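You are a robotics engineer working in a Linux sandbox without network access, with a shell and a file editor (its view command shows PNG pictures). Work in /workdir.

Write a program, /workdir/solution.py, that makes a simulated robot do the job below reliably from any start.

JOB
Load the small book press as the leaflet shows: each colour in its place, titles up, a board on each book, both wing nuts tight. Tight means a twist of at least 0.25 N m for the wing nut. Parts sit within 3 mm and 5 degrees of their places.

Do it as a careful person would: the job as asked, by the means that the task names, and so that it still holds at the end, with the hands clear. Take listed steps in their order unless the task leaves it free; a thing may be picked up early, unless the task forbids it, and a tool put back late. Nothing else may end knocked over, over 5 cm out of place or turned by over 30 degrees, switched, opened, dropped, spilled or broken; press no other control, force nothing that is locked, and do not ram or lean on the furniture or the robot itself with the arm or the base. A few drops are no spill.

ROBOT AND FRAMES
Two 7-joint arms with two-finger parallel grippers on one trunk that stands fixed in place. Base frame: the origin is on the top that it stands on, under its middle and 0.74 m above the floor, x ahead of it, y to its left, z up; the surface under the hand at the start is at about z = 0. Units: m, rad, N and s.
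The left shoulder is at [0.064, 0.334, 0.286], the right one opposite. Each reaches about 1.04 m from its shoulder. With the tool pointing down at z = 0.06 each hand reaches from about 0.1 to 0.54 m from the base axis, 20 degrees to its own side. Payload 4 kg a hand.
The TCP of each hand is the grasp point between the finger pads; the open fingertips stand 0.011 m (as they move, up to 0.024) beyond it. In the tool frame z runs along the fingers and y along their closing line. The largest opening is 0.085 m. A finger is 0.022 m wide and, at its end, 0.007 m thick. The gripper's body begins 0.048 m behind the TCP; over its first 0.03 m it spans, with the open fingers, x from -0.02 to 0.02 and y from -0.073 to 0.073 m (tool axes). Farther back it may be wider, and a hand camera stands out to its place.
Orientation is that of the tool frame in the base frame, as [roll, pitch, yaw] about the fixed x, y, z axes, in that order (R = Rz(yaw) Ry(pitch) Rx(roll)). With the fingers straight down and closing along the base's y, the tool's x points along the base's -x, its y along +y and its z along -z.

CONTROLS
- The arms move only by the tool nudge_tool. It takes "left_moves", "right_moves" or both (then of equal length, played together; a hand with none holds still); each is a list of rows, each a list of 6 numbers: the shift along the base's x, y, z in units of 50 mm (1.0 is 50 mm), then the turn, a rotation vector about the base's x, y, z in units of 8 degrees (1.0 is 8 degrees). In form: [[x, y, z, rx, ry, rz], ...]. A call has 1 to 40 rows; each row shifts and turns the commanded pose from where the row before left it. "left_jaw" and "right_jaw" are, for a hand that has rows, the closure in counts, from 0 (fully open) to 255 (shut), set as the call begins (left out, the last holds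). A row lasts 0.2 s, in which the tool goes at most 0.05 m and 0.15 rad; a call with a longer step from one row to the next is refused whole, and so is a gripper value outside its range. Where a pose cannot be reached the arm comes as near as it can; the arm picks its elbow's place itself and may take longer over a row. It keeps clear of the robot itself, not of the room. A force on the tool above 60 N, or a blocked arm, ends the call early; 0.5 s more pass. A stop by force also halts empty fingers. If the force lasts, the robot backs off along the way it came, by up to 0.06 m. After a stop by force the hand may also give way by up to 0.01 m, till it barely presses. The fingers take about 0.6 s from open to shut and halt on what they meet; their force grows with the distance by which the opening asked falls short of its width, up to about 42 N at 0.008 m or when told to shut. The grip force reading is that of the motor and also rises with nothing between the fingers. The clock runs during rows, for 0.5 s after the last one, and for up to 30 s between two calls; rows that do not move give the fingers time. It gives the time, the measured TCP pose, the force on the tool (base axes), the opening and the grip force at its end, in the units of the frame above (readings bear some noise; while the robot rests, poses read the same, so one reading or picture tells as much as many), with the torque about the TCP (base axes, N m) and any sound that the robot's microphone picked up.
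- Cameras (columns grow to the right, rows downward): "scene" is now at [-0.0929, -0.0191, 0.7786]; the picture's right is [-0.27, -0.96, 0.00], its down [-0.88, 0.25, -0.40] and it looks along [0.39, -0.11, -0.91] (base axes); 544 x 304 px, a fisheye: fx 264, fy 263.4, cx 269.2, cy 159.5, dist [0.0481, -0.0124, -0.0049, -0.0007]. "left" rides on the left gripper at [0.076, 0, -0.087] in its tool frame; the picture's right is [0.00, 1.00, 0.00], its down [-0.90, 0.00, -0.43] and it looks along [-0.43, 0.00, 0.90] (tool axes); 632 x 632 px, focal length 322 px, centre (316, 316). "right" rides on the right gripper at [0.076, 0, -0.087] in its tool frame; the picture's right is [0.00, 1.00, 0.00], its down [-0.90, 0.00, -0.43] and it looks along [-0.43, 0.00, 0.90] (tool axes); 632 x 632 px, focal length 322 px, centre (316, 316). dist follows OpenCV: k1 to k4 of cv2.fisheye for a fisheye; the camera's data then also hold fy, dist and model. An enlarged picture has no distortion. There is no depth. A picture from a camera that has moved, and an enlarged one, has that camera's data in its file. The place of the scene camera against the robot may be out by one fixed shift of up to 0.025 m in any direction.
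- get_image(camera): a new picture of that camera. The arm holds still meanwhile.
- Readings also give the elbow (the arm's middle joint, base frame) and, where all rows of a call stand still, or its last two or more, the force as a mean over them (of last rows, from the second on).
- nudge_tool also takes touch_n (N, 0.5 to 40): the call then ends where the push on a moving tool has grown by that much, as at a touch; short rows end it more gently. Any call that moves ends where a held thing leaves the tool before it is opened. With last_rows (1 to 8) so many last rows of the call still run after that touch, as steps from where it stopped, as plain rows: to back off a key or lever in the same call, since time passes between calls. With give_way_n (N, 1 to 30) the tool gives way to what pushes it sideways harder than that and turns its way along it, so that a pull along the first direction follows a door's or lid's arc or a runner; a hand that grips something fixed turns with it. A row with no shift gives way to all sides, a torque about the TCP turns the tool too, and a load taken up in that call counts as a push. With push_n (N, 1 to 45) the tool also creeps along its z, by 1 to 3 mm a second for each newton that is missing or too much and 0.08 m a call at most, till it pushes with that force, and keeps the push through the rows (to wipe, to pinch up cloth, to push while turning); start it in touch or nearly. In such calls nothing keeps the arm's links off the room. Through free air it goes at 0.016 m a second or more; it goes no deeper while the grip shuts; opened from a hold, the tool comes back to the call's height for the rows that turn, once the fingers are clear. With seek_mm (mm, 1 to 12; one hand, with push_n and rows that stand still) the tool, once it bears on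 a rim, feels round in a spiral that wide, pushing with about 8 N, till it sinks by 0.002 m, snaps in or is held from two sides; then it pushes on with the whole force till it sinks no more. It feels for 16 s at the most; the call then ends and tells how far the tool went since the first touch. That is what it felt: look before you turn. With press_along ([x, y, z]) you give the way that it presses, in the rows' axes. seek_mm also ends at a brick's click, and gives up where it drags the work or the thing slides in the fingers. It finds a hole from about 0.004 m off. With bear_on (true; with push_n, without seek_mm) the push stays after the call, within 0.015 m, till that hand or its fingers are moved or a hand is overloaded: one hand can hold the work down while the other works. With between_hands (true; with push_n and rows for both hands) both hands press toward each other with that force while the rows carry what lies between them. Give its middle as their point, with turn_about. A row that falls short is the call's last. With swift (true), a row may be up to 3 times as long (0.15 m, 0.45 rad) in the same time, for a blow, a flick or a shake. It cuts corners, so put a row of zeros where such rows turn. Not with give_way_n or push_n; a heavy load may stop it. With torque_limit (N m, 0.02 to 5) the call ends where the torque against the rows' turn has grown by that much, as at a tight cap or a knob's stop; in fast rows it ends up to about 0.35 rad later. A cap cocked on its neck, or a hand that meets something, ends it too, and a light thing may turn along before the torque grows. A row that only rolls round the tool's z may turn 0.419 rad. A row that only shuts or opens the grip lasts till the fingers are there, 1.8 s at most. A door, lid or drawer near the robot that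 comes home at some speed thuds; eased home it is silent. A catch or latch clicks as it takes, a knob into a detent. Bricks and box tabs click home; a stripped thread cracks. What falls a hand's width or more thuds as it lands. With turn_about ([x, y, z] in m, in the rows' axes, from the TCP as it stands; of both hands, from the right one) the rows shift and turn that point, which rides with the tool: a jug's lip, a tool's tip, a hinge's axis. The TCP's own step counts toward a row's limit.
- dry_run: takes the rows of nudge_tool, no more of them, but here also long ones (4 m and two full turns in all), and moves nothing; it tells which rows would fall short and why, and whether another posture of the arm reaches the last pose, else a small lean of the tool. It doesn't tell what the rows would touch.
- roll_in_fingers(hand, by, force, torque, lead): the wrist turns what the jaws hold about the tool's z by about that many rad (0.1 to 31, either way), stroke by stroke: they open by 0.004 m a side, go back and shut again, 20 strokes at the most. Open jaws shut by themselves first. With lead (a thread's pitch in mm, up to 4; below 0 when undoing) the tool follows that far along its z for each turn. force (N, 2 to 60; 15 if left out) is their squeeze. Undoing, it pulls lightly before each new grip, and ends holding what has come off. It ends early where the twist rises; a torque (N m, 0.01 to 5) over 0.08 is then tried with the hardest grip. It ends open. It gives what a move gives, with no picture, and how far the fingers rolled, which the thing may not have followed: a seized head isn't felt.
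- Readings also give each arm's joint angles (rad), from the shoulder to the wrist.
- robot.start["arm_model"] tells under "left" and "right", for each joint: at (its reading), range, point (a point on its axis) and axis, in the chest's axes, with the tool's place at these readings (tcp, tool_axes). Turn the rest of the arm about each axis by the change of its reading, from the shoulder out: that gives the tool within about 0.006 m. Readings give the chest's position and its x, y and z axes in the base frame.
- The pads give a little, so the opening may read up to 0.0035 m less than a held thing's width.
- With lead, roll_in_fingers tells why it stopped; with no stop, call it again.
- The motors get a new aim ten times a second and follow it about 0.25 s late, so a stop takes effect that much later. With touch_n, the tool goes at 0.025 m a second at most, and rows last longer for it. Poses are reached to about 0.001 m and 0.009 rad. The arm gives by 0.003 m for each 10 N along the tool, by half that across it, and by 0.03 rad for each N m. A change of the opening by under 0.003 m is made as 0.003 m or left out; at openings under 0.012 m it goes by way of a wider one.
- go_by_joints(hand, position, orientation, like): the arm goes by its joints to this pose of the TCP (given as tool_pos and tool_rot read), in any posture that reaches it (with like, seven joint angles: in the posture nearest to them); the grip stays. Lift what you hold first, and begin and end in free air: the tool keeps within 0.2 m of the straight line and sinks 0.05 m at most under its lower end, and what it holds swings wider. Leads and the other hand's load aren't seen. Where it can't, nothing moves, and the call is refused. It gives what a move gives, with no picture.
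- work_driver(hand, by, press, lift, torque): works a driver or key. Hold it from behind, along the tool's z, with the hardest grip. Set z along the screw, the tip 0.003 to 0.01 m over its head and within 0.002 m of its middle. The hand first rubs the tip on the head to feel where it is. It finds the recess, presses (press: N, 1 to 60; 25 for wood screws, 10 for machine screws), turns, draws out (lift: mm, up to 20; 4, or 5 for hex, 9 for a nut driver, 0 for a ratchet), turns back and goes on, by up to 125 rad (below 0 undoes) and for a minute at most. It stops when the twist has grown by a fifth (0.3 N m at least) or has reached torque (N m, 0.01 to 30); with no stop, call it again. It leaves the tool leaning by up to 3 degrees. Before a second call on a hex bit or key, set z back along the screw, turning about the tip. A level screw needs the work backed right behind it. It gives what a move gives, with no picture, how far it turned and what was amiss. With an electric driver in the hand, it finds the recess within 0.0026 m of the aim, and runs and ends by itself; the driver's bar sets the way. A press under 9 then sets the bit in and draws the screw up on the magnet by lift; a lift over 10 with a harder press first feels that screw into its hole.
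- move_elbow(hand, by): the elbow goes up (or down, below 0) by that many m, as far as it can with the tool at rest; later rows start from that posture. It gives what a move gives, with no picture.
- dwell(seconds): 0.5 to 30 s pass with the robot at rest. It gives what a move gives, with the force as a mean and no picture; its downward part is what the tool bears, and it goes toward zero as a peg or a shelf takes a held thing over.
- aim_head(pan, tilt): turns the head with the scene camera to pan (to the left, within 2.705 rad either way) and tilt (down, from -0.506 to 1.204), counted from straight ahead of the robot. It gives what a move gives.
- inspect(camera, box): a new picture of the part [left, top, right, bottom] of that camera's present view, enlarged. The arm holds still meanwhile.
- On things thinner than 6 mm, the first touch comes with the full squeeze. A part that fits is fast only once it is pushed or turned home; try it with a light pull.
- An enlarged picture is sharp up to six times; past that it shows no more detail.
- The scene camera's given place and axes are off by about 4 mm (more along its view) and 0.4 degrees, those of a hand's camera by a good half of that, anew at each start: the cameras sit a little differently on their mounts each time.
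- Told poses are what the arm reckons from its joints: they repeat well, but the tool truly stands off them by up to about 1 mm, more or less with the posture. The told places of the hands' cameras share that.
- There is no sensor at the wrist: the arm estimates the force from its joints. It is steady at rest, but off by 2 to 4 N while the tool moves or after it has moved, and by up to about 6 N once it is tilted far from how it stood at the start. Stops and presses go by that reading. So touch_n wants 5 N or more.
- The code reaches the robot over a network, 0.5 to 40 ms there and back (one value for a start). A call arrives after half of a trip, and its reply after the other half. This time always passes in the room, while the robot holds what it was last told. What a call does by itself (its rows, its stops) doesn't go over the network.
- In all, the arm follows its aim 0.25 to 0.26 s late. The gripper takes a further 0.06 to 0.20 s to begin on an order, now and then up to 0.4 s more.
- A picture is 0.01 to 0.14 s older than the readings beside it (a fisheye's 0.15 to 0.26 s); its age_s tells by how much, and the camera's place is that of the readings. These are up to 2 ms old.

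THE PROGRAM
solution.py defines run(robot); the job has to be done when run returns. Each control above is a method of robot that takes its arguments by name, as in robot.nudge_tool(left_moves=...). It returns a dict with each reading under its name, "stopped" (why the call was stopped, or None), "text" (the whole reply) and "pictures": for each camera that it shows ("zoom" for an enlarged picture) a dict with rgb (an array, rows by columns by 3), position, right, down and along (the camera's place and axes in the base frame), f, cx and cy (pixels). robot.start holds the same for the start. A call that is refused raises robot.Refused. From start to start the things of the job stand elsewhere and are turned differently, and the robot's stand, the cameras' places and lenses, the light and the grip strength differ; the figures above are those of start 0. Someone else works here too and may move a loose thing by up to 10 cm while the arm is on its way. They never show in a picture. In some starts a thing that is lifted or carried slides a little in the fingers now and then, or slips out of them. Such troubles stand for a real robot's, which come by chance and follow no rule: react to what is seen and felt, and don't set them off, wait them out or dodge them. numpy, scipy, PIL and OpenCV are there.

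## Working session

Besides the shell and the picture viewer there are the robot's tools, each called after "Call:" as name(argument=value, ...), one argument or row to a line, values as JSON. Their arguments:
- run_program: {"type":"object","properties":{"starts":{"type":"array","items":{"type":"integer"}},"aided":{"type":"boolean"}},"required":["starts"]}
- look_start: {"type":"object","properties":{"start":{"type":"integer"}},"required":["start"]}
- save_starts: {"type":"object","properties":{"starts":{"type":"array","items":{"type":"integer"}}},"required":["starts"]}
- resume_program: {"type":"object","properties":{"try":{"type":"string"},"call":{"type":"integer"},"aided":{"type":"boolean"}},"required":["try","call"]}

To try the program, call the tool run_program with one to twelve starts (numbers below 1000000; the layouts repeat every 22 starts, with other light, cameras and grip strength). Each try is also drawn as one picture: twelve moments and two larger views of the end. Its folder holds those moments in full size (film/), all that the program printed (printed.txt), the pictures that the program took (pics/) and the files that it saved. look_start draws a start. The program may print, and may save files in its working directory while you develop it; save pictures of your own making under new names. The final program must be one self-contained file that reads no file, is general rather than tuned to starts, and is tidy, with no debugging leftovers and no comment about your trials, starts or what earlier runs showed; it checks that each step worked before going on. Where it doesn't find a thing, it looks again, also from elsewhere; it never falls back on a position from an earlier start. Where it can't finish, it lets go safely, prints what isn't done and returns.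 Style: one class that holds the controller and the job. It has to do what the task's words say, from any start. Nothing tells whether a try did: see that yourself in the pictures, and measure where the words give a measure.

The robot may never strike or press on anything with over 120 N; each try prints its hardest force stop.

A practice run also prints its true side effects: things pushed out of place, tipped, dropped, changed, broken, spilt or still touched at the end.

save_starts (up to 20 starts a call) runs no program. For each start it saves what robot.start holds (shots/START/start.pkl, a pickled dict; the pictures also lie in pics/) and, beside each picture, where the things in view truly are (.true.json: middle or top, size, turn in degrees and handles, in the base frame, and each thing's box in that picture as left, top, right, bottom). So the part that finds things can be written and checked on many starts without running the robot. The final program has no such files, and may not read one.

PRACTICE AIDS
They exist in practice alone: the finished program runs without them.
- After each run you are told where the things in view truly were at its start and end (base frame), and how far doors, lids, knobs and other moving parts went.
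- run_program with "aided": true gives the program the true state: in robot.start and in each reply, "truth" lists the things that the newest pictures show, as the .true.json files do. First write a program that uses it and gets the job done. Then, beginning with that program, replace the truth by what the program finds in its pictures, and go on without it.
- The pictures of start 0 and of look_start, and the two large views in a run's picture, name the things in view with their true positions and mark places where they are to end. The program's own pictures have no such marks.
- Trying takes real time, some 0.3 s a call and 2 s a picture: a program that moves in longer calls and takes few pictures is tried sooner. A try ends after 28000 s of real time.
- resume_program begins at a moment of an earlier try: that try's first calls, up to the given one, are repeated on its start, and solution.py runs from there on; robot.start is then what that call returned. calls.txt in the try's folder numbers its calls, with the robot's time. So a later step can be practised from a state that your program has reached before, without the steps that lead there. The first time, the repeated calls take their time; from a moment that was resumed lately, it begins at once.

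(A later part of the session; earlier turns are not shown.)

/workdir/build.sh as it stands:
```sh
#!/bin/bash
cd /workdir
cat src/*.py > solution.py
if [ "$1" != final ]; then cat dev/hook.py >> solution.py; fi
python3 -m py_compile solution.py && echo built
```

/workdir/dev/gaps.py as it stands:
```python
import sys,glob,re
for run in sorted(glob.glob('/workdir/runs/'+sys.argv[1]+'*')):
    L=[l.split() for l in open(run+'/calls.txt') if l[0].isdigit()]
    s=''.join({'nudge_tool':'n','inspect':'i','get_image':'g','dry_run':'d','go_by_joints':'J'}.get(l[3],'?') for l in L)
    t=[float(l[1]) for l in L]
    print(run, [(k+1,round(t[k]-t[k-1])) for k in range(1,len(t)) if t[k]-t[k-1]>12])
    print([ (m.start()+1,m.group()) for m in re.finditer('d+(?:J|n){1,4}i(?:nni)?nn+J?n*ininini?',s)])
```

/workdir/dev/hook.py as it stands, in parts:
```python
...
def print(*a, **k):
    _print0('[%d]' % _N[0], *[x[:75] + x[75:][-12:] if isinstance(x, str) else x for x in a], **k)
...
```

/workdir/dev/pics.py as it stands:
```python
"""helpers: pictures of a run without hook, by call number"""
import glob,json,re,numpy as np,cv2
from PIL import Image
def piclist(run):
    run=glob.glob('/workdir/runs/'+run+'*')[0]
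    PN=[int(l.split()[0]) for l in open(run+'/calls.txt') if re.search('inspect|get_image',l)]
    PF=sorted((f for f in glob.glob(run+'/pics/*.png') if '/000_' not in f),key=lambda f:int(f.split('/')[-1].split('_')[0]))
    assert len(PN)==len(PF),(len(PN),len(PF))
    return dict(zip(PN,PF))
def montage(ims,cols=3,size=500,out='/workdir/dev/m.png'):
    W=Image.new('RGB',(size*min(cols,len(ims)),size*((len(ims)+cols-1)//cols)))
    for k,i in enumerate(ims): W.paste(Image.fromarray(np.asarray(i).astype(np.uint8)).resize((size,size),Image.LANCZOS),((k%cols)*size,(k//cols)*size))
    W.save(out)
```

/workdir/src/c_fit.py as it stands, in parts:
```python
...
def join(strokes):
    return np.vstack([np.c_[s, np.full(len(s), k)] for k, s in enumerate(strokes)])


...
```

View /workdir/dev/m.png

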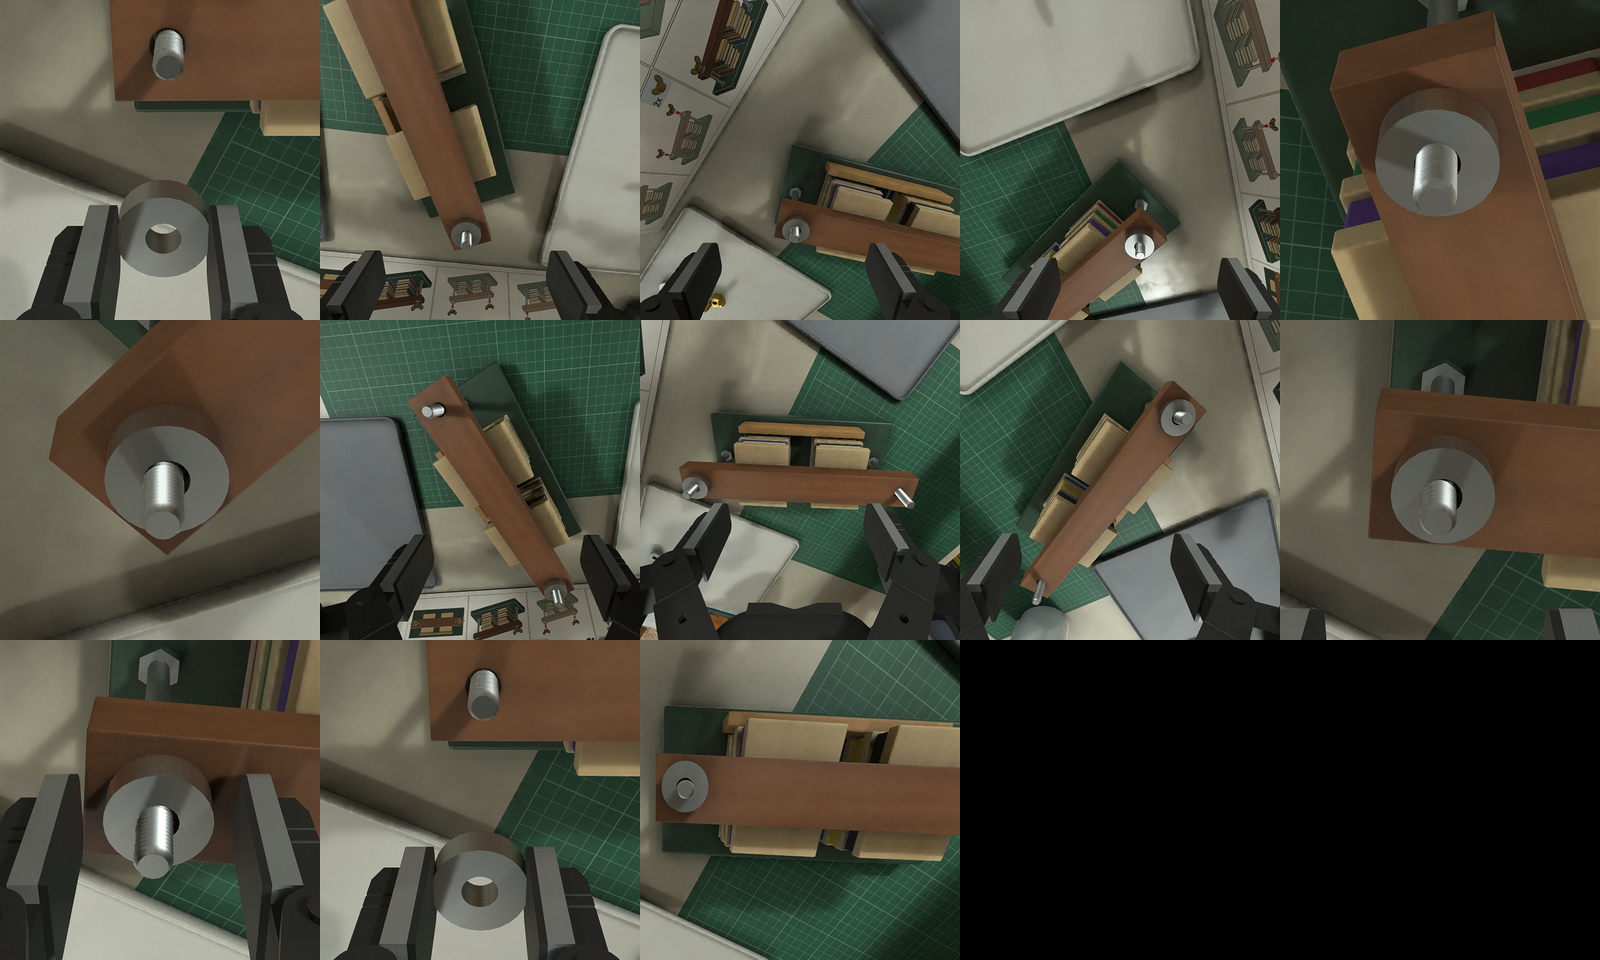

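```bash
cd /workdir && ./build.sh final && python -c "import solution" && cp solution.py old/final_0640.py && grep -n "hook\|pickle\|open(" solution.py
```

```text
built
```

Call:
run_program(
  starts=[65,66,67,68,69,70,71,72,73,74,75,76],
)

```text
start 65: the program ran to its end; ended at 1358 s after 782 calls; force stops 0; side effects: none; picture: runs/043_start65/film.png
truly, at the start (base frame, m): small book press middle [0.313, -0.1, 0.066], turned -162.0 degrees; miniature book middle [0.357, 0.157, 0.011], turned -85.0 degrees; pressing board middle [0.272, -0.328, 0.009], turned -92.0 degrees; miniature book middle [0.254, 0.233, 0.011], turned -90.0 degrees; pressing board middle [0.272, -0.41, 0.009], turned -89.0 degrees; miniature book middle [0.264, 0.07, 0.011], turned -86.0 degrees; pressing board middle [0.272, -0.492, 0.009], turned -87.0 degrees; miniature book middle [0.362, 0.076, 0.011], turned -85.0 degrees; pressing board middle [0.37, -0.328, 0.009], turned -92.0 degrees; miniature book middle [0.259, 0.151, 0.011], turned -90.0 degrees; pressing board middle [0.37, -0.41, 0.009], turned -89.0 degrees; miniature book middle [0.352, 0.239, 0.011], turned -86.0 degrees; pressing board middle [0.37, -0.492, 0.009], turned -87.0 degrees; press beam middle [0.453, -0.41, 0.013], turned -90.0 degrees; steel collar middle [0.435, 0.187, 0.009], turned -87.0 degrees; steel collar middle [0.438, 0.137, 0.009], turned -87.0 degrees
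truly, at the end (base frame, m): small book press middle [0.313, -0.099, 0.066], turned -162.0 degrees; miniature book middle [0.352, -0.087, 0.029], turned -162.0 degrees; pressing board middle [0.273, -0.112, 0.086], turned 19.0 degrees; pressing board middle [0.354, -0.086, 0.04], turned 18.0 degrees; miniature book middle [0.353, -0.086, 0.052], turned -162.0 degrees; pressing board middle [0.353, -0.085, 0.086], turned 18.0 degrees; miniature book middle [0.273, -0.112, 0.052], turned -162.0 degrees; pressing board middle [0.353, -0.086, 0.063], turned 18.0 degrees; miniature book middle [0.353, -0.085, 0.075], turned -162.0 degrees; pressing board middle [0.273, -0.112, 0.063], turned 19.0 degrees; miniature book middle [0.273, -0.111, 0.075], turned -161.0 degrees; pressing board middle [0.274, -0.112, 0.04], turned 19.0 degrees; press beam middle [0.313, -0.098, 0.1], turned 18.0 degrees; steel collar middle [0.41, -0.066, 0.113], turned -98.0 degrees; steel collar middle [0.216, -0.131, 0.113], turned -128.0 degrees; wing nut middle [0.41, -0.067, 0.129], turned 82.0 degrees
Setback: the board is not where it was seen.
The press is loaded and both wing nuts are tight.

start 66: the program ran to its end; ended at 1497 s after 961 calls; force stops 0; side effects: none; picture: runs/043_start66/film.png
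truly, at the start (base frame, m): small book press middle [0.363, -0.128, 0.066], turned -91.0 degrees; miniature book middle [0.37, 0.17, 0.011], turned -88.0 degrees; pressing board middle [0.272, -0.328, 0.009], turned -92.0 degrees; miniature book middle [0.272, 0.252, 0.011], turned -93.0 degrees; pressing board middle [0.272, -0.41, 0.009], turned -89.0 degrees; miniature book middle [0.272, 0.088, 0.011], turned -89.0 degrees; pressing board middle [0.272, -0.492, 0.009], turned -87.0 degrees; miniature book middle [0.37, 0.088, 0.011], turned -88.0 degrees; pressing board middle [0.37, -0.328, 0.009], turned -92.0 degrees; miniature book middle [0.272, 0.17, 0.011], turned -93.0 degrees; pressing board middle [0.37, -0.41, 0.009], turned -89.0 degrees; miniature book middle [0.37, 0.252, 0.011], turned -89.0 degrees; pressing board middle [0.37, -0.492, 0.009], turned -87.0 degrees; press beam middle [0.453, -0.41, 0.013], turned -90.0 degrees; steel collar middle [0.45, 0.195, 0.009], turned -90.0 degrees; steel collar middle [0.45, 0.145, 0.009], turned -90.0 degrees
truly, at the end (base frame, m): small book press middle [0.362, -0.128, 0.066], turned -92.0 degrees; pressing board middle [0.365, -0.087, 0.063], turned -92.0 degrees; miniature book middle [0.36, -0.17, 0.029], turned -92.0 degrees; pressing board middle [0.364, -0.087, 0.086], turned -92.0 degrees; miniature book middle [0.364, -0.087, 0.052], turned -92.0 degrees; pressing board middle [0.36, -0.171, 0.086], turned -93.0 degrees; miniature book middle [0.361, -0.17, 0.052], turned -92.0 degrees; pressing board middle [0.36, -0.171, 0.04], turned -93.0 degrees; miniature book middle [0.363, -0.087, 0.075], turned -92.0 degrees; pressing board middle [0.361, -0.171, 0.063], turned -93.0 degrees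; miniature book middle [0.36, -0.17, 0.075], turned -92.0 degrees; pressing board middle [0.364, -0.087, 0.04], turned -92.0 degrees; press beam middle [0.363, -0.129, 0.1], turned 88.0 degrees; steel collar middle [0.358, -0.231, 0.113], turned -123.0 degrees; wing nut middle [0.366, -0.026, 0.13], turned 147.0 degrees; wing nut middle [0.358, -0.23, 0.129], turned -172.0 degrees
The press is loaded and both wing nuts are tight.

start 67: the program ran to its end; ended at 1458 s after 887 calls; force stops 0; side effects: none; picture: runs/043_start67/film.png
truly, at the start (base frame, m): small book press middle [0.328, -0.129, 0.066], turned -129.0 degrees; miniature book middle [0.37, 0.17, 0.011], turned -88.0 degrees; pressing board middle [0.272, -0.328, 0.009], turned -92.0 degrees; miniature book middle [0.272, 0.252, 0.011], turned -93.0 degrees; pressing board middle [0.272, -0.41, 0.009], turned -89.0 degrees; miniature book middle [0.272, 0.088, 0.011], turned -89.0 degrees; pressing board middle [0.272, -0.492, 0.009], turned -87.0 degrees; miniature book middle [0.37, 0.088, 0.011], turned -88.0 degrees; pressing board middle [0.37, -0.328, 0.009], turned -92.0 degrees; miniature book middle [0.272, 0.17, 0.011], turned -93.0 degrees; pressing board middle [0.37, -0.41, 0.009], turned -89.0 degrees; miniature book middle [0.37, 0.252, 0.011], turned -89.0 degrees; pressing board middle [0.37, -0.492, 0.009], turned -87.0 degrees; press beam middle [0.453, -0.41, 0.013], turned -90.0 degrees; steel collar middle [0.45, 0.195, 0.009], turned -90.0 degrees; steel collar middle [0.45, 0.145, 0.009], turned -90.0 degrees
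truly, at the end (base frame, m): small book press middle [0.328, -0.129, 0.066], turned -129.0 degrees; miniature book middle [0.355, -0.096, 0.029], turned -129.0 degrees; pressing board middle [0.356, -0.096, 0.086], turned -129.0 degrees; miniature book middle [0.302, -0.162, 0.029], turned -129.0 degrees; pressing board middle [0.303, -0.162, 0.04], turned -130.0 degrees; miniature book middle [0.355, -0.096, 0.052], turned -129.0 degrees; pressing board middle [0.355, -0.096, 0.063], turned -129.0 degrees; miniature book middle [0.302, -0.162, 0.052], turned -129.0 degrees; pressing board middle [0.303, -0.162, 0.063], turned -129.0 degrees; miniature book middle [0.355, -0.096, 0.075], turned -129.0 degrees; pressing board middle [0.325, -0.156, 0.086], turned -131.0 degrees; miniature book middle [0.307, -0.16, 0.075], turned -130.0 degrees; pressing board middle [0.356, -0.096, 0.04], turned -129.0 degrees; press beam middle [0.328, -0.129, 0.1], turned 51.0 degrees; steel collar middle [0.264, -0.208, 0.113], turned -130.0 degrees; steel collar middle [0.393, -0.05, 0.113], turned -99.0 degrees
Setback: the right hand did not get to its aim (stopped in row 5 (right hand): the held thing left the tool; the commanded pose is now the measured one).
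The press is loaded and both wing nuts are tight.

start 68: the program ran to its end; ended at 1516 s after 905 calls; force stops 0; side effects: none; picture: runs/043_start68/film.png
truly, at the start (base frame, m): small book press middle [0.334, -0.116, 0.066], turned 149.0 degrees; miniature book middle [0.365, 0.163, 0.011], turned -88.0 degrees; pressing board middle [0.271, -0.335, 0.009], turned -92.0 degrees; miniature book middle [0.267, 0.246, 0.011], turned -93.0 degrees; pressing board middle [0.27, -0.417, 0.009], turned -89.0 degrees; miniature book middle [0.266, 0.082, 0.011], turned -89.0 degrees; pressing board middle [0.27, -0.499, 0.009], turned -87.0 degrees; miniature book middle [0.364, 0.081, 0.011], turned -88.0 degrees; pressing board middle [0.369, -0.336, 0.009], turned -92.0 degrees; miniature book middle [0.267, 0.164, 0.011], turned -93.0 degrees; pressing board middle [0.368, -0.418, 0.009], turned -89.0 degrees; miniature book middle [0.365, 0.245, 0.011], turned -89.0 degrees; pressing board middle [0.368, -0.5, 0.009], turned -87.0 degrees; press beam middle [0.451, -0.418, 0.013], turned -90.0 degrees; steel collar middle [0.445, 0.188, 0.009], turned -90.0 degrees; steel collar middle [0.444, 0.138, 0.009], turned -90.0 degrees
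truly, at the end (base frame, m): small book press middle [0.334, -0.116, 0.066], turned 149.0 degrees; miniature book middle [0.37, -0.139, 0.029], turned 148.0 degrees; pressing board middle [0.299, -0.095, 0.04], turned -31.0 degrees; miniature book middle [0.3, -0.094, 0.029], turned 149.0 degrees; pressing board middle [0.298, -0.094, 0.086], turned -31.0 degrees; miniature book middle [0.371, -0.138, 0.052], turned 149.0 degrees; pressing board middle [0.371, -0.138, 0.04], turned -31.0 degrees; miniature book middle [0.3, -0.095, 0.052], turned 149.0 degrees; pressing board middle [0.371, -0.138, 0.086], turned -31.0 degrees; pressing board middle [0.299, -0.094, 0.063], turned -31.0 degrees; miniature book middle [0.298, -0.095, 0.075], turned 149.0 degrees; pressing board middle [0.371, -0.138, 0.063], turned -32.0 degrees; press beam middle [0.335, -0.115, 0.1], turned -31.0 degrees; steel collar middle [0.248, -0.063, 0.113], turned -121.0 degrees; wing nut middle [0.422, -0.17, 0.129], turned 95.0 degrees; wing nut middle [0.247, -0.063, 0.13], turned 23.0 degrees
Setback: the left hand did not get to its aim (stopped in row 4 (left hand): the held thing left the tool; the commanded pose is now the measured one).
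Setback: the left hand did not get to its aim (stopped in row 5 (left hand): the held thing left the tool; the commanded pose is now the measured one).
The press is loaded and both wing nuts are tight.

start 69: the program ran to its end; ended at 1446 s after 884 calls; force stops 0; side effects: none; picture: runs/043_start69/film.png
truly, at the start (base frame, m): small book press middle [0.352, 0.204, 0.066], turned -38.0 degrees; miniature book middle [0.37, 0.47, 0.011], turned -88.0 degrees; pressing board middle [0.259, -0.026, 0.009], turned -91.0 degrees; miniature book middle [0.272, 0.552, 0.011], turned -93.0 degrees; pressing board middle [0.26, -0.108, 0.009], turned -88.0 degrees; miniature book middle [0.272, 0.388, 0.011], turned -89.0 degrees; pressing board middle [0.262, -0.19, 0.009], turned -86.0 degrees; miniature book middle [0.37, 0.388, 0.011], turned -88.0 degrees; pressing board middle [0.357, -0.024, 0.009], turned -91.0 degrees; miniature book middle [0.272, 0.47, 0.011], turned -93.0 degrees; pressing board middle [0.358, -0.106, 0.009], turned -88.0 degrees; miniature book middle [0.37, 0.552, 0.011], turned -89.0 degrees; pressing board middle [0.36, -0.188, 0.009], turned -86.0 degrees; press beam middle [0.441, -0.104, 0.013], turned -89.0 degrees; steel collar middle [0.45, 0.495, 0.009], turned -90.0 degrees; steel collar middle [0.45, 0.445, 0.009], turned -90.0 degrees
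truly, at the end (base frame, m): small book press middle [0.352, 0.204, 0.066], turned -38.0 degrees; miniature book middle [0.319, 0.23, 0.029], turned -38.0 degrees; pressing board middle [0.387, 0.179, 0.063], turned -37.0 degrees; miniature book middle [0.386, 0.178, 0.029], turned -38.0 degrees; pressing board middle [0.386, 0.179, 0.086], turned -38.0 degrees; miniature book middle [0.319, 0.229, 0.052], turned -37.0 degrees; pressing board middle [0.32, 0.229, 0.086], turned -37.0 degrees; miniature book middle [0.386, 0.179, 0.052], turned -38.0 degrees; pressing board middle [0.319, 0.229, 0.04], turned -37.0 degrees; miniature book middle [0.32, 0.228, 0.075], turned -37.0 degrees; pressing board middle [0.386, 0.177, 0.04], turned -37.0 degrees; miniature book middle [0.386, 0.178, 0.075], turned -37.0 degrees; pressing board middle [0.32, 0.229, 0.063], turned -38.0 degrees; press beam middle [0.353, 0.204, 0.099], turned -37.0 degrees; steel collar middle [0.433, 0.141, 0.113], turned -158.0 degrees; wing nut middle [0.433, 0.142, 0.13], turned 172.0 degrees
Setback: the purple is not where it was seen.
The press is loaded and both wing nuts are tight.

start 70: the program ran to its end; ended at 1516 s after 916 calls; force stops 0; side effects: none; picture: runs/043_start70/film.png
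truly, at the start (base frame, m): small book press middle [0.306, -0.188, 0.066], turned -23.0 degrees; miniature book middle [0.36, 0.108, 0.011], turned -91.0 degrees; pressing board middle [0.254, -0.37, 0.009], turned -100.0 degrees; miniature book middle [0.267, 0.195, 0.011], turned -96.0 degrees; pressing board middle [0.242, -0.451, 0.009], turned -97.0 degrees; miniature book middle [0.258, 0.031, 0.011], turned -92.0 degrees; pressing board middle [0.231, -0.532, 0.009], turned -95.0 degrees; miniature book middle [0.356, 0.026, 0.011], turned -91.0 degrees; pressing board middle [0.351, -0.384, 0.009], turned -100.0 degrees; miniature book middle [0.262, 0.113, 0.011], turned -96.0 degrees; pressing board middle [0.339, -0.465, 0.009], turned -97.0 degrees; miniature book middle [0.364, 0.19, 0.011], turned -92.0 degrees; pressing board middle [0.328, -0.546, 0.009], turned -95.0 degrees; press beam middle [0.422, -0.477, 0.013], turned -98.0 degrees; steel collar middle [0.442, 0.129, 0.009], turned -93.0 degrees; steel collar middle [0.439, 0.079, 0.009], turned -93.0 degrees
truly, at the end (base frame, m): small book press middle [0.306, -0.188, 0.066], turned -23.0 degrees; miniature book middle [0.268, -0.172, 0.029], turned -23.0 degrees; pressing board middle [0.345, -0.203, 0.063], turned -23.0 degrees; miniature book middle [0.345, -0.205, 0.029], turned -23.0 degrees; pressing board middle [0.266, -0.171, 0.086], turned -23.0 degrees; miniature book middle [0.267, -0.172, 0.052], turned -22.0 degrees; pressing board middle [0.266, -0.172, 0.04], turned -23.0 degrees; miniature book middle [0.344, -0.204, 0.052], turned -23.0 degrees; pressing board middle [0.345, -0.204, 0.04], turned -23.0 degrees; miniature book middle [0.267, -0.172, 0.075],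 turned -23.0 degrees; pressing board middle [0.267, -0.172, 0.063], turned -22.0 degrees; miniature book middle [0.345, -0.204, 0.075], turned -23.0 degrees; pressing board middle [0.345, -0.204, 0.086], turned -23.0 degrees; press beam middle [0.305, -0.188, 0.1], turned -23.0 degrees; steel collar middle [0.212, -0.148, 0.113], turned -116.0 degrees; wing nut middle [0.212, -0.147, 0.13], turned 108.0 degrees
Setback: the purple is not where it was seen.
The press is loaded and both wing nuts are tight.

start 71: the program ran to its end; ended at 1361 s after 831 calls; force stops 0; side effects: none; picture: runs/043_start71/film.png
truly, at the start (base frame, m): small book press middle [0.357, -0.135, 0.066], turned 176.0 degrees; miniature book middle [0.37, 0.12, 0.011], turned -88.0 degrees; pressing board middle [0.269, -0.375, 0.009], turned -92.0 degrees; miniature book middle [0.272, 0.202, 0.011], turned -93.0 degrees; pressing board middle [0.269, -0.457, 0.009], turned -89.0 degrees; miniature book middle [0.272, 0.038, 0.011], turned -89.0 degrees; pressing board middle [0.268, -0.539, 0.009], turned -87.0 degrees; miniature book middle [0.37, 0.038, 0.011], turned -88.0 degrees; pressing board middle [0.367, -0.375, 0.009], turned -92.0 degrees; miniature book middle [0.272, 0.12, 0.011], turned -93.0 degrees; pressing board middle [0.367, -0.457, 0.009], turned -89.0 degrees; miniature book middle [0.37, 0.202, 0.011], turned -89.0 degrees; pressing board middle [0.366, -0.539, 0.009], turned -87.0 degrees; press beam middle [0.45, -0.458, 0.013], turned -90.0 degrees; steel collar middle [0.45, 0.145, 0.009], turned -90.0 degrees; steel collar middle [0.45, 0.095, 0.009], turned -90.0 degrees
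truly, at the end (base frame, m): small book press middle [0.357, -0.136, 0.066], turned 176.0 degrees; miniature book middle [0.399, -0.139, 0.029], turned 175.0 degrees; pressing board middle [0.4, -0.138, 0.063], turned -4.0 degrees; pressing board middle [0.315, -0.131, 0.086], turned -4.0 degrees; miniature book middle [0.4, -0.138, 0.052], turned 175.0 degrees; pressing board middle [0.399, -0.138, 0.086], turned -4.0 degrees; miniature book middle [0.317, -0.133, 0.052], turned 176.0 degrees; pressing board middle [0.316, -0.132, 0.04], turned -5.0 degrees; miniature book middle [0.399, -0.139, 0.075], turned 176.0 degrees; pressing board middle [0.399, -0.137, 0.04], turned -4.0 degrees; miniature book middle [0.316, -0.133, 0.075], turned 175.0 degrees; pressing board middle [0.316, -0.131, 0.063], turned -4.0 degrees; press beam middle [0.357, -0.135, 0.1], turned -4.0 degrees; steel collar middle [0.459, -0.144, 0.113], turned -125.0 degrees; wing nut middle [0.459, -0.143, 0.129], turned 48.0 degrees; wing nut middle [0.256, -0.128, 0.13], turned -70.0 degrees
The press is loaded and both wing nuts are tight.

start 72: the program ran to its end; ended at 1433 s after 849 calls; force stops 0; side effects: none; picture: runs/043_start72/film.png
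truly, at the start (base frame, m): small book press middle [0.363, -0.11, 0.066], turned 59.0 degrees; miniature book middle [0.37, 0.17, 0.011], turned -88.0 degrees; pressing board middle [0.255, -0.332, 0.009], turned -88.0 degrees; miniature book middle [0.272, 0.252, 0.011], turned -93.0 degrees; pressing board middle [0.262, -0.414, 0.009], turned -85.0 degrees; miniature book middle [0.272, 0.088, 0.011], turned -89.0 degrees; pressing board middle [0.268, -0.495, 0.009], turned -83.0 degrees; miniature book middle [0.37, 0.088, 0.011], turned -88.0 degrees; pressing board middle [0.353, -0.324, 0.009], turned -88.0 degrees; miniature book middle [0.272, 0.17, 0.011], turned -93.0 degrees; pressing board middle [0.359, -0.406, 0.009], turned -85.0 degrees; miniature book middle [0.37, 0.252, 0.011], turned -89.0 degrees; pressing board middle [0.366, -0.488, 0.009], turned -83.0 degrees; press beam middle [0.442, -0.4, 0.013], turned -86.0 degrees; steel collar middle [0.45, 0.195, 0.009], turned -90.0 degrees; steel collar middle [0.45, 0.145, 0.009], turned -90.0 degrees
truly, at the end (base frame, m): small book press middle [0.363, -0.11, 0.066], turned 59.0 degrees; miniature book middle [0.342, -0.146, 0.029], turned 59.0 degrees; pressing board middle [0.342, -0.146, 0.063], turned -121.0 degrees; miniature book middle [0.383, -0.073, 0.029], turned 59.0 degrees; pressing board middle [0.386, -0.075, 0.063], turned -121.0 degrees; miniature book middle [0.341, -0.147, 0.052], turned 59.0 degrees; pressing board middle [0.386, -0.075, 0.086], turned -121.0 degrees; miniature book middle [0.385, -0.074, 0.052], turned 60.0 degrees; pressing board middle [0.386, -0.074, 0.04], turned -121.0 degrees; miniature book middle [0.341, -0.145, 0.075], turned 59.0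 degrees; pressing board middle [0.342, -0.147, 0.04], turned -121.0 degrees; miniature book middle [0.385, -0.075, 0.075], turned 60.0 degrees; pressing board middle [0.342, -0.146, 0.086], turned -121.0 degrees; press beam middle [0.363, -0.111, 0.099], turned 59.0 degrees; steel collar middle [0.415, -0.023, 0.113], turned -91.0 degrees; steel collar middle [0.312, -0.198, 0.113], turned -122.0 degrees
The press is loaded and both wing nuts are tight.

start 73: the program ran to its end; ended at 1566 s after 953 calls; force stops 0; side effects: none; picture: runs/043_start73/film.png
truly, at the start (base frame, m): small book press middle [0.377, -0.128, 0.066], turned -83.0 degrees; miniature book middle [0.381, 0.148, 0.011], turned 92.0 degrees; pressing board middle [0.272, -0.328, 0.009], turned -92.0 degrees; miniature book middle [0.26, 0.232, 0.011], turned -91.0 degrees; pressing board middle [0.272, -0.41, 0.009], turned -89.0 degrees; miniature book middle [0.266, 0.068, 0.011], turned -87.0 degrees; pressing board middle [0.272, -0.492, 0.009], turned -87.0 degrees; miniature book middle [0.364, 0.072, 0.011], turned -86.0 degrees; pressing board middle [0.37, -0.328, 0.009], turned -92.0 degrees; miniature book middle [0.263, 0.15, 0.011], turned -91.0 degrees; pressing board middle [0.37, -0.41, 0.009], turned -89.0 degrees; miniature book middle [0.357, 0.236, 0.011], turned -87.0 degrees; pressing board middle [0.37, -0.492, 0.009], turned -87.0 degrees; press beam middle [0.453, -0.41, 0.013], turned -90.0 degrees; steel collar middle [0.44, 0.182, 0.009], turned -88.0 degrees; steel collar middle [0.442, 0.132, 0.009], turned -88.0 degrees
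truly, at the end (base frame, m): small book press middle [0.377, -0.128, 0.066], turned -83.0 degrees; miniature book middle [0.371, -0.085, 0.029], turned -83.0 degrees; pressing board middle [0.383, -0.17, 0.04], turned -83.0 degrees; miniature book middle [0.383, -0.171, 0.029], turned -83.0 degrees; pressing board middle [0.372, -0.085, 0.086], turned -83.0 degrees; miniature book middle [0.372, -0.087, 0.052], turned -83.0 degrees; pressing board middle [0.372, -0.087, 0.04], turned -83.0 degrees; miniature book middle [0.382, -0.17, 0.052], turned -83.0 degrees; pressing board middle [0.383, -0.17, 0.063], turned -83.0 degrees; miniature book middle [0.373, -0.086, 0.075], turned -83.0 degrees; pressing board middle [0.372, -0.087, 0.063], turned -83.0 degrees; miniature book middle [0.383, -0.171, 0.075], turned -83.0 degrees; pressing board middle [0.383, -0.17, 0.086], turned -83.0 degrees; press beam middle [0.377, -0.128, 0.1], turned 97.0 degrees; steel collar middle [0.364, -0.027, 0.113], turned -111.0 degrees; steel collar middle [0.389, -0.23, 0.113], turned -102.0 degrees
Setback: the right hand did not get to its aim (stopped in row 4 (right hand): the held thing left the tool; the commanded pose is now the measured one).
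The press is loaded and both wing nuts are tight.

start 74: the program ran to its end; ended at 1564 s after 948 calls; force stops 0; side effects: none; picture: runs/043_start74/film.png
truly, at the start (base frame, m): small book press middle [0.364, -0.134, 0.066], turned -92.0 degrees; miniature book middle [0.37, 0.17, 0.011], turned -88.0 degrees; pressing board middle [0.272, -0.328, 0.009], turned -92.0 degrees; miniature book middle [0.272, 0.252, 0.011], turned -93.0 degrees; pressing board middle [0.272, -0.41, 0.009], turned -89.0 degrees; miniature book middle [0.272, 0.088, 0.011], turned -89.0 degrees; pressing board middle [0.272, -0.492, 0.009], turned -87.0 degrees; miniature book middle [0.37, 0.088, 0.011], turned -88.0 degrees; pressing board middle [0.37, -0.328, 0.009], turned -92.0 degrees; miniature book middle [0.272, 0.17, 0.011], turned -93.0 degrees; pressing board middle [0.37, -0.41, 0.009], turned -89.0 degrees; miniature book middle [0.37, 0.252, 0.011], turned -89.0 degrees; pressing board middle [0.37, -0.492, 0.009], turned -87.0 degrees; press beam middle [0.453, -0.41, 0.013], turned -90.0 degrees; steel collar middle [0.45, 0.195, 0.009], turned -90.0 degrees; steel collar middle [0.45, 0.145, 0.009], turned -90.0 degrees
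truly, at the end (base frame, m): small book press middle [0.363, -0.134, 0.066], turned -92.0 degrees; miniature book middle [0.366, -0.091, 0.029], turned -92.0 degrees; pressing board middle [0.366, -0.091, 0.04], turned -92.0 degrees; miniature book middle [0.362, -0.176, 0.029], turned -92.0 degrees; pressing board middle [0.367, -0.092, 0.086], turned -92.0 degrees; miniature book middle [0.365, -0.091, 0.052], turned -92.0 degrees; pressing board middle [0.363, -0.176, 0.086], turned -92.0 degrees; miniature book middle [0.362, -0.176, 0.052], turned -92.0 degrees; pressing board middle [0.366, -0.092, 0.063], turned -92.0 degrees; miniature book middle [0.366, -0.092, 0.075], turned -92.0 degrees; pressing board middle [0.362, -0.176, 0.04], turned -92.0 degrees; miniature book middle [0.362, -0.175, 0.075], turned -92.0 degrees; pressing board middle [0.362, -0.177, 0.063], turned -92.0 degrees; press beam middle [0.364, -0.135, 0.1], turned 88.0 degrees; steel collar middle [0.36, -0.235, 0.113], turned -112.0 degrees; steel collar middle [0.368, -0.032, 0.113], turned -132.0 degrees
Setback: the left hand did not get to its aim (stopped in row 7 (left hand): the held thing left the tool; the commanded pose is now the measured one).
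The press is loaded and both wing nuts are tight.

start 75: the program ran to its end; ended at 1514 s after 868 calls; force stops 0; side effects: none; picture: runs/043_start75/film.png
truly, at the start (base frame, m): small book press middle [0.304, -0.16, 0.066], turned 117.0 degrees; miniature book middle [0.37, 0.12, 0.011], turned -88.0 degrees; pressing board middle [0.258, -0.376, 0.009], turned -89.0 degrees; miniature book middle [0.272, 0.202, 0.011], turned -93.0 degrees; pressing board middle [0.262, -0.458, 0.009], turned -86.0 degrees; miniature book middle [0.272, 0.038, 0.011], turned -89.0 degrees; pressing board middle [0.266, -0.54, 0.009], turned -84.0 degrees; miniature book middle [0.37, 0.038, 0.011], turned -88.0 degrees; pressing board middle [0.356, -0.371, 0.009], turned -89.0 degrees; miniature book middle [0.272, 0.12, 0.011], turned -93.0 degrees; pressing board middle [0.36, -0.453, 0.009], turned -86.0 degrees; miniature book middle [0.37, 0.202, 0.011], turned -89.0 degrees; pressing board middle [0.364, -0.535, 0.009], turned -84.0 degrees; press beam middle [0.443, -0.449, 0.013], turned -87.0 degrees; steel collar middle [0.45, 0.145, 0.009], turned -90.0 degrees; steel collar middle [0.45, 0.095, 0.009], turned -90.0 degrees
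truly, at the end (base frame, m): small book press middle [0.304, -0.16, 0.066], turned 117.0 degrees; miniature book middle [0.324, -0.198, 0.029], turned 117.0 degrees; pressing board middle [0.324, -0.197, 0.04], turned -63.0 degrees; miniature book middle [0.285, -0.123, 0.029], turned 117.0 degrees; pressing board middle [0.324, -0.197, 0.063], turned -63.0 degrees; miniature book middle [0.324, -0.198, 0.052], turned 117.0 degrees; pressing board middle [0.285, -0.122, 0.086], turned -62.0 degrees; miniature book middle [0.285, -0.123, 0.052], turned 117.0 degrees; pressing board middle [0.285, -0.124, 0.063], turned -62.0 degrees; miniature book middle [0.324, -0.197, 0.075], turned 118.0 degrees; pressing board middle [0.324, -0.197, 0.086], turned -63.0 degrees; miniature book middle [0.286, -0.122, 0.075], turned 117.0 degrees; pressing board middle [0.285, -0.123, 0.04], turned -62.0 degrees; press beam middle [0.304, -0.16, 0.1], turned 118.0 degrees; steel collar middle [0.257, -0.07, 0.113], turned -123.0 degrees; steel collar middle [0.352, -0.25, 0.113], turned -123.0 degrees
Setback: the board is not where it was seen.
Setback: the right hand did not get to its aim (stopped in row 5 (right hand): the held thing left the tool; the commanded pose is now the measured one).
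Setback: the right hand did not get to its aim (stopped in row 4 (right hand): the held thing left the tool; the commanded pose is now the measured one).
The press is loaded and both wing nuts are tight.

start 76: the program ran to its end; ended at 1403 s after 882 calls; force stops 0; side effects: none; picture: runs/043_start76/film.png
truly, at the start (base frame, m): small book press middle [0.375, -0.13, 0.066], turned -101.0 degrees; miniature book middle [0.37, 0.17, 0.011], turned -88.0 degrees; pressing board middle [0.256, -0.332, 0.009], turned -95.0 degrees; miniature book middle [0.272, 0.252, 0.011], turned -93.0 degrees; pressing board middle [0.252, -0.414, 0.009], turned -92.0 degrees; miniature book middle [0.272, 0.088, 0.011], turned -89.0 degrees; pressing board middle [0.248, -0.496, 0.009], turned -90.0 degrees; miniature book middle [0.37, 0.088, 0.011], turned -88.0 degrees; pressing board middle [0.353, -0.337, 0.009], turned -95.0 degrees; miniature book middle [0.272, 0.17, 0.011], turned -93.0 degrees; pressing board middle [0.35, -0.419, 0.009], turned -92.0 degrees; miniature book middle [0.37, 0.252, 0.011], turned -89.0 degrees; pressing board middle [0.346, -0.501, 0.009], turned -90.0 degrees; press beam middle [0.432, -0.423, 0.013], turned -93.0 degrees; steel collar middle [0.45, 0.195, 0.009], turned -90.0 degrees; steel collar middle [0.45, 0.145, 0.009], turned -90.0 degrees
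truly, at the end (base frame, m): small book press middle [0.375, -0.13, 0.066], turned -101.0 degrees; miniature book middle [0.383, -0.089, 0.029], turned -101.0 degrees; pressing board middle [0.368, -0.172, 0.04], turned -101.0 degrees; miniature book middle [0.367, -0.172, 0.029], turned -101.0 degrees; pressing board middle [0.368, -0.171, 0.086], turned -101.0 degrees; miniature book middle [0.383, -0.089, 0.052], turned -101.0 degrees; pressing board middle [0.384, -0.089, 0.063], turned -101.0 degrees; miniature book middle [0.368, -0.173, 0.052], turned -101.0 degrees; pressing board middle [0.384, -0.089, 0.04], turned -100.0 degrees; miniature book middle [0.382, -0.089, 0.075], turned -101.0 degrees; pressing board middle [0.383, -0.088, 0.086], turned -100.0 degrees; miniature book middle [0.367, -0.171, 0.075], turned -101.0 degrees; pressing board middle [0.369, -0.171, 0.063], turned -101.0 degrees; press beam middle [0.375, -0.13, 0.1], turned 79.0 degrees; steel collar middle [0.356, -0.231, 0.113], turned -131.0 degrees; wing nut middle [0.394, -0.03, 0.129], turned 123.0 degrees
The press is loaded and both wing nuts are tight.
```

```bash
cd /workdir && python - <<'E'
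import sys
sys.path.insert(0,'dev')
from pics import *
L=[l.split() for l in open('runs/043_start67/calls.txt') if l[0].isdigit()]
s=''.join({'nudge_tool':'n','inspect':'i','get_image':'g','dry_run':'d','go_by_joints':'J'}.get(l[3],'?') for l in L)
for k in range(0,600,50): print(k+1,s[k:k+50])
E
python dev/gaps.py 043_start67
```

```text
1 nngnJnininininJnininininggiiiiiiiiiiiiiiiiidnnninn
51 inngnninnnnnidnnninninngnninnnnnindnnninninnnnnini
101 ninininininininidnnninninngnninnnnnidnnninninngnni
151 nnnnnindnnninninngnninnnnnidnnninninngnninnnnnindn
201 nninninngnninnnnnidnnninninngnninnnnnnnindnnninnin
251 ngnninnnnnidnnninninngnninnnnnindnnninninngnninnnn
301 nidnnninninngnninnnnnidnnninninnnnginnnnnnnnnnnnnn
351 nnnnnnnnindnnninninnnninnnnnnnnidnnninninnnninnnnn
401 nnnnidnnninninnnninnnnnnnnnnnnnnnnnnnnnnnnnnnnnnnn
451 nnnnnnnnnnnnnnnnnnndnnninninnnninnnnnnnnnnnnnnnnnn
501 nnnnnnnnnnnnnnnnnnnnnnnnnnnnnnnnnnninnnnnnnnnnnnnn
551 nnnnnnnnnnnnnnnnnnnnnnninnnnnnnnnnnnnnnnnnnnnnnnnn
/workdir/runs/043_start67 [(103, 15)]
[(85, 'dnnninninnnnnininini')]
```

View /workdir/runs/043_start67/film.png

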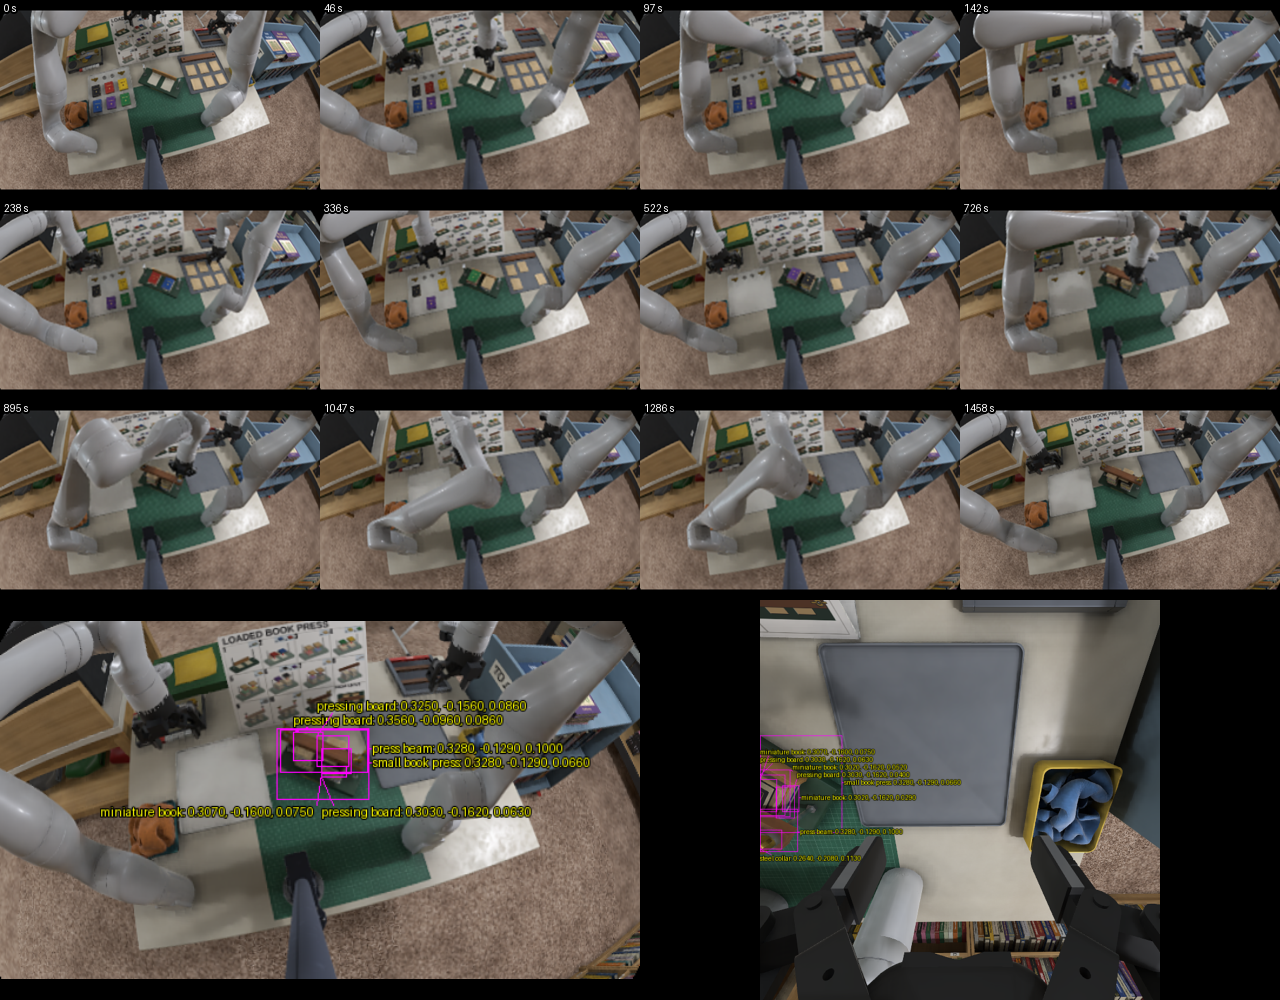

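```bash
cd /workdir && python - <<'E'
import sys
sys.path.insert(0,'dev')
from pics import *
P=piclist('043_start67')
cs=[c for c in P if 275<c<406]
print(cs)
cs=[c for c in cs if c in (279,300-0,302,313,316,322,335,336,359,370,379,396,405)]
print(cs)
montage([Image.open(P[c]).convert('RGB') for c in cs],4,400)
E
sed -n 316,362p runs/043_start67/calls.txt | awk '{printf "%s %s %s | ", $1,$2,substr($4,1,3)}'
```

```text
[281, 287, 290, 293, 296, 302, 307, 310, 313, 316, 322, 327, 330, 335, 336, 359, 365, 368, 373, 382, 387, 390, 395, 405]
[302, 313, 316, 322, 335, 336, 359, 405]
316 584.4 ins | 317 587.5 nud | 318 589.2 nud | 319 590.6 nud | 320 592.1 nud | 321 594.2 nud | 322 594.3 ins | 323 594.6 dry | 324 598.5 nud | 325 599.5 nud | 326 603.8 nud | 327 603.9 ins | 328 604.8 nud | 329 609.2 nud | 330 609.2 ins | 331 611.2 nud | 332 617.5 nud | 333 618.5 nud | 334 620.0 nud | 335 620.1 get | 336 622.1 ins | 337 623.3 nud | 338 624.2 nud | 339 625.2 nud | 340 626.1 nud | 341 627.0 nud | 342 628.0 nud | 343 630.5 nud | 344 633.5 nud | 345 635.4 nud | 346 637.2 nud | 347 638.7 nud | 348 640.2 nud | 349 641.4 nud | 350 643.3 nud | 351 647.1 nud | 352 648.2 nud | 353 649.9 nud | 354 651.8 nud | 355 655.5 nud | 356 656.7 nud | 357 658.0 nud | 358 659.8 nud | 359 659.8 ins | 360 663.9 nud | 361 664.0 dry | 362 666.7 nud | 
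```

View /workdir/dev/m.png

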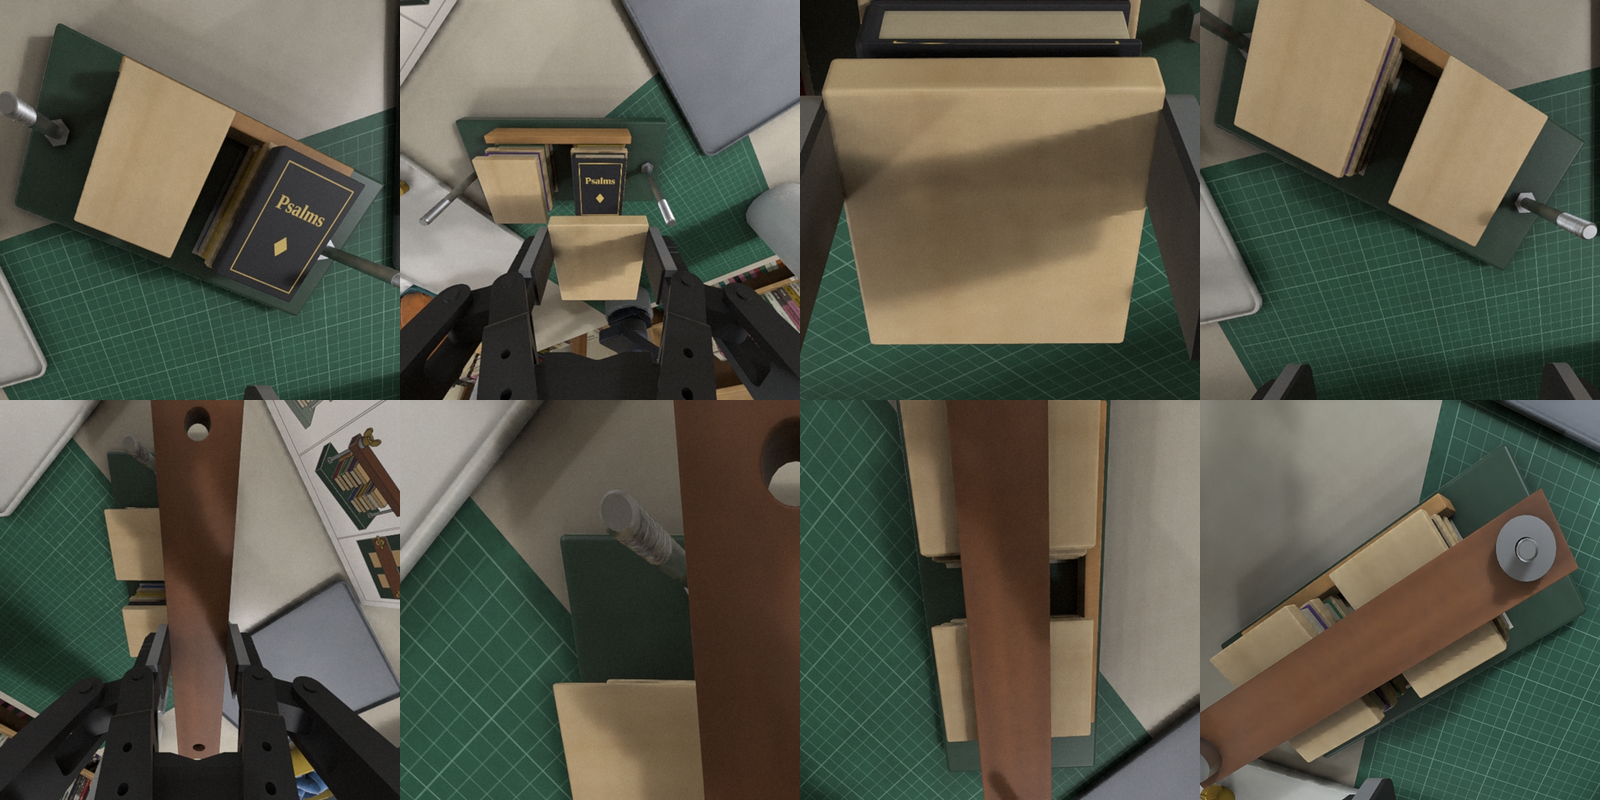

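```bash
cd /workdir && python - <<'E'
import sys
sys.path.insert(0,'dev')
from pics import *
P=piclist('043_start67')
cs=[c for c in P if 380<c]
print(cs)
cs=[c for c in cs if c not in (387,390,410,413,474,477)][:16]
print(cs)
montage([Image.open(P[c]).convert('RGB') for c in cs],4,400)
E
ls runs/043_start67/film
```

```text
[382, 387, 390, 395, 405, 410, 413, 418, 474, 477, 482, 536, 574, 609, 659, 706, 740, 793, 822, 859]
[382, 395, 405, 418, 482, 536, 574, 609, 659, 706, 740, 793, 822, 859]
00_0s.png
01_46s.png
02_97s.png
03_142s.png
04_238s.png
05_336s.png
06_522s.png
07_726s.png
08_895s.png
09_1047s.png
10_1286s.png
11_1458s.png
```

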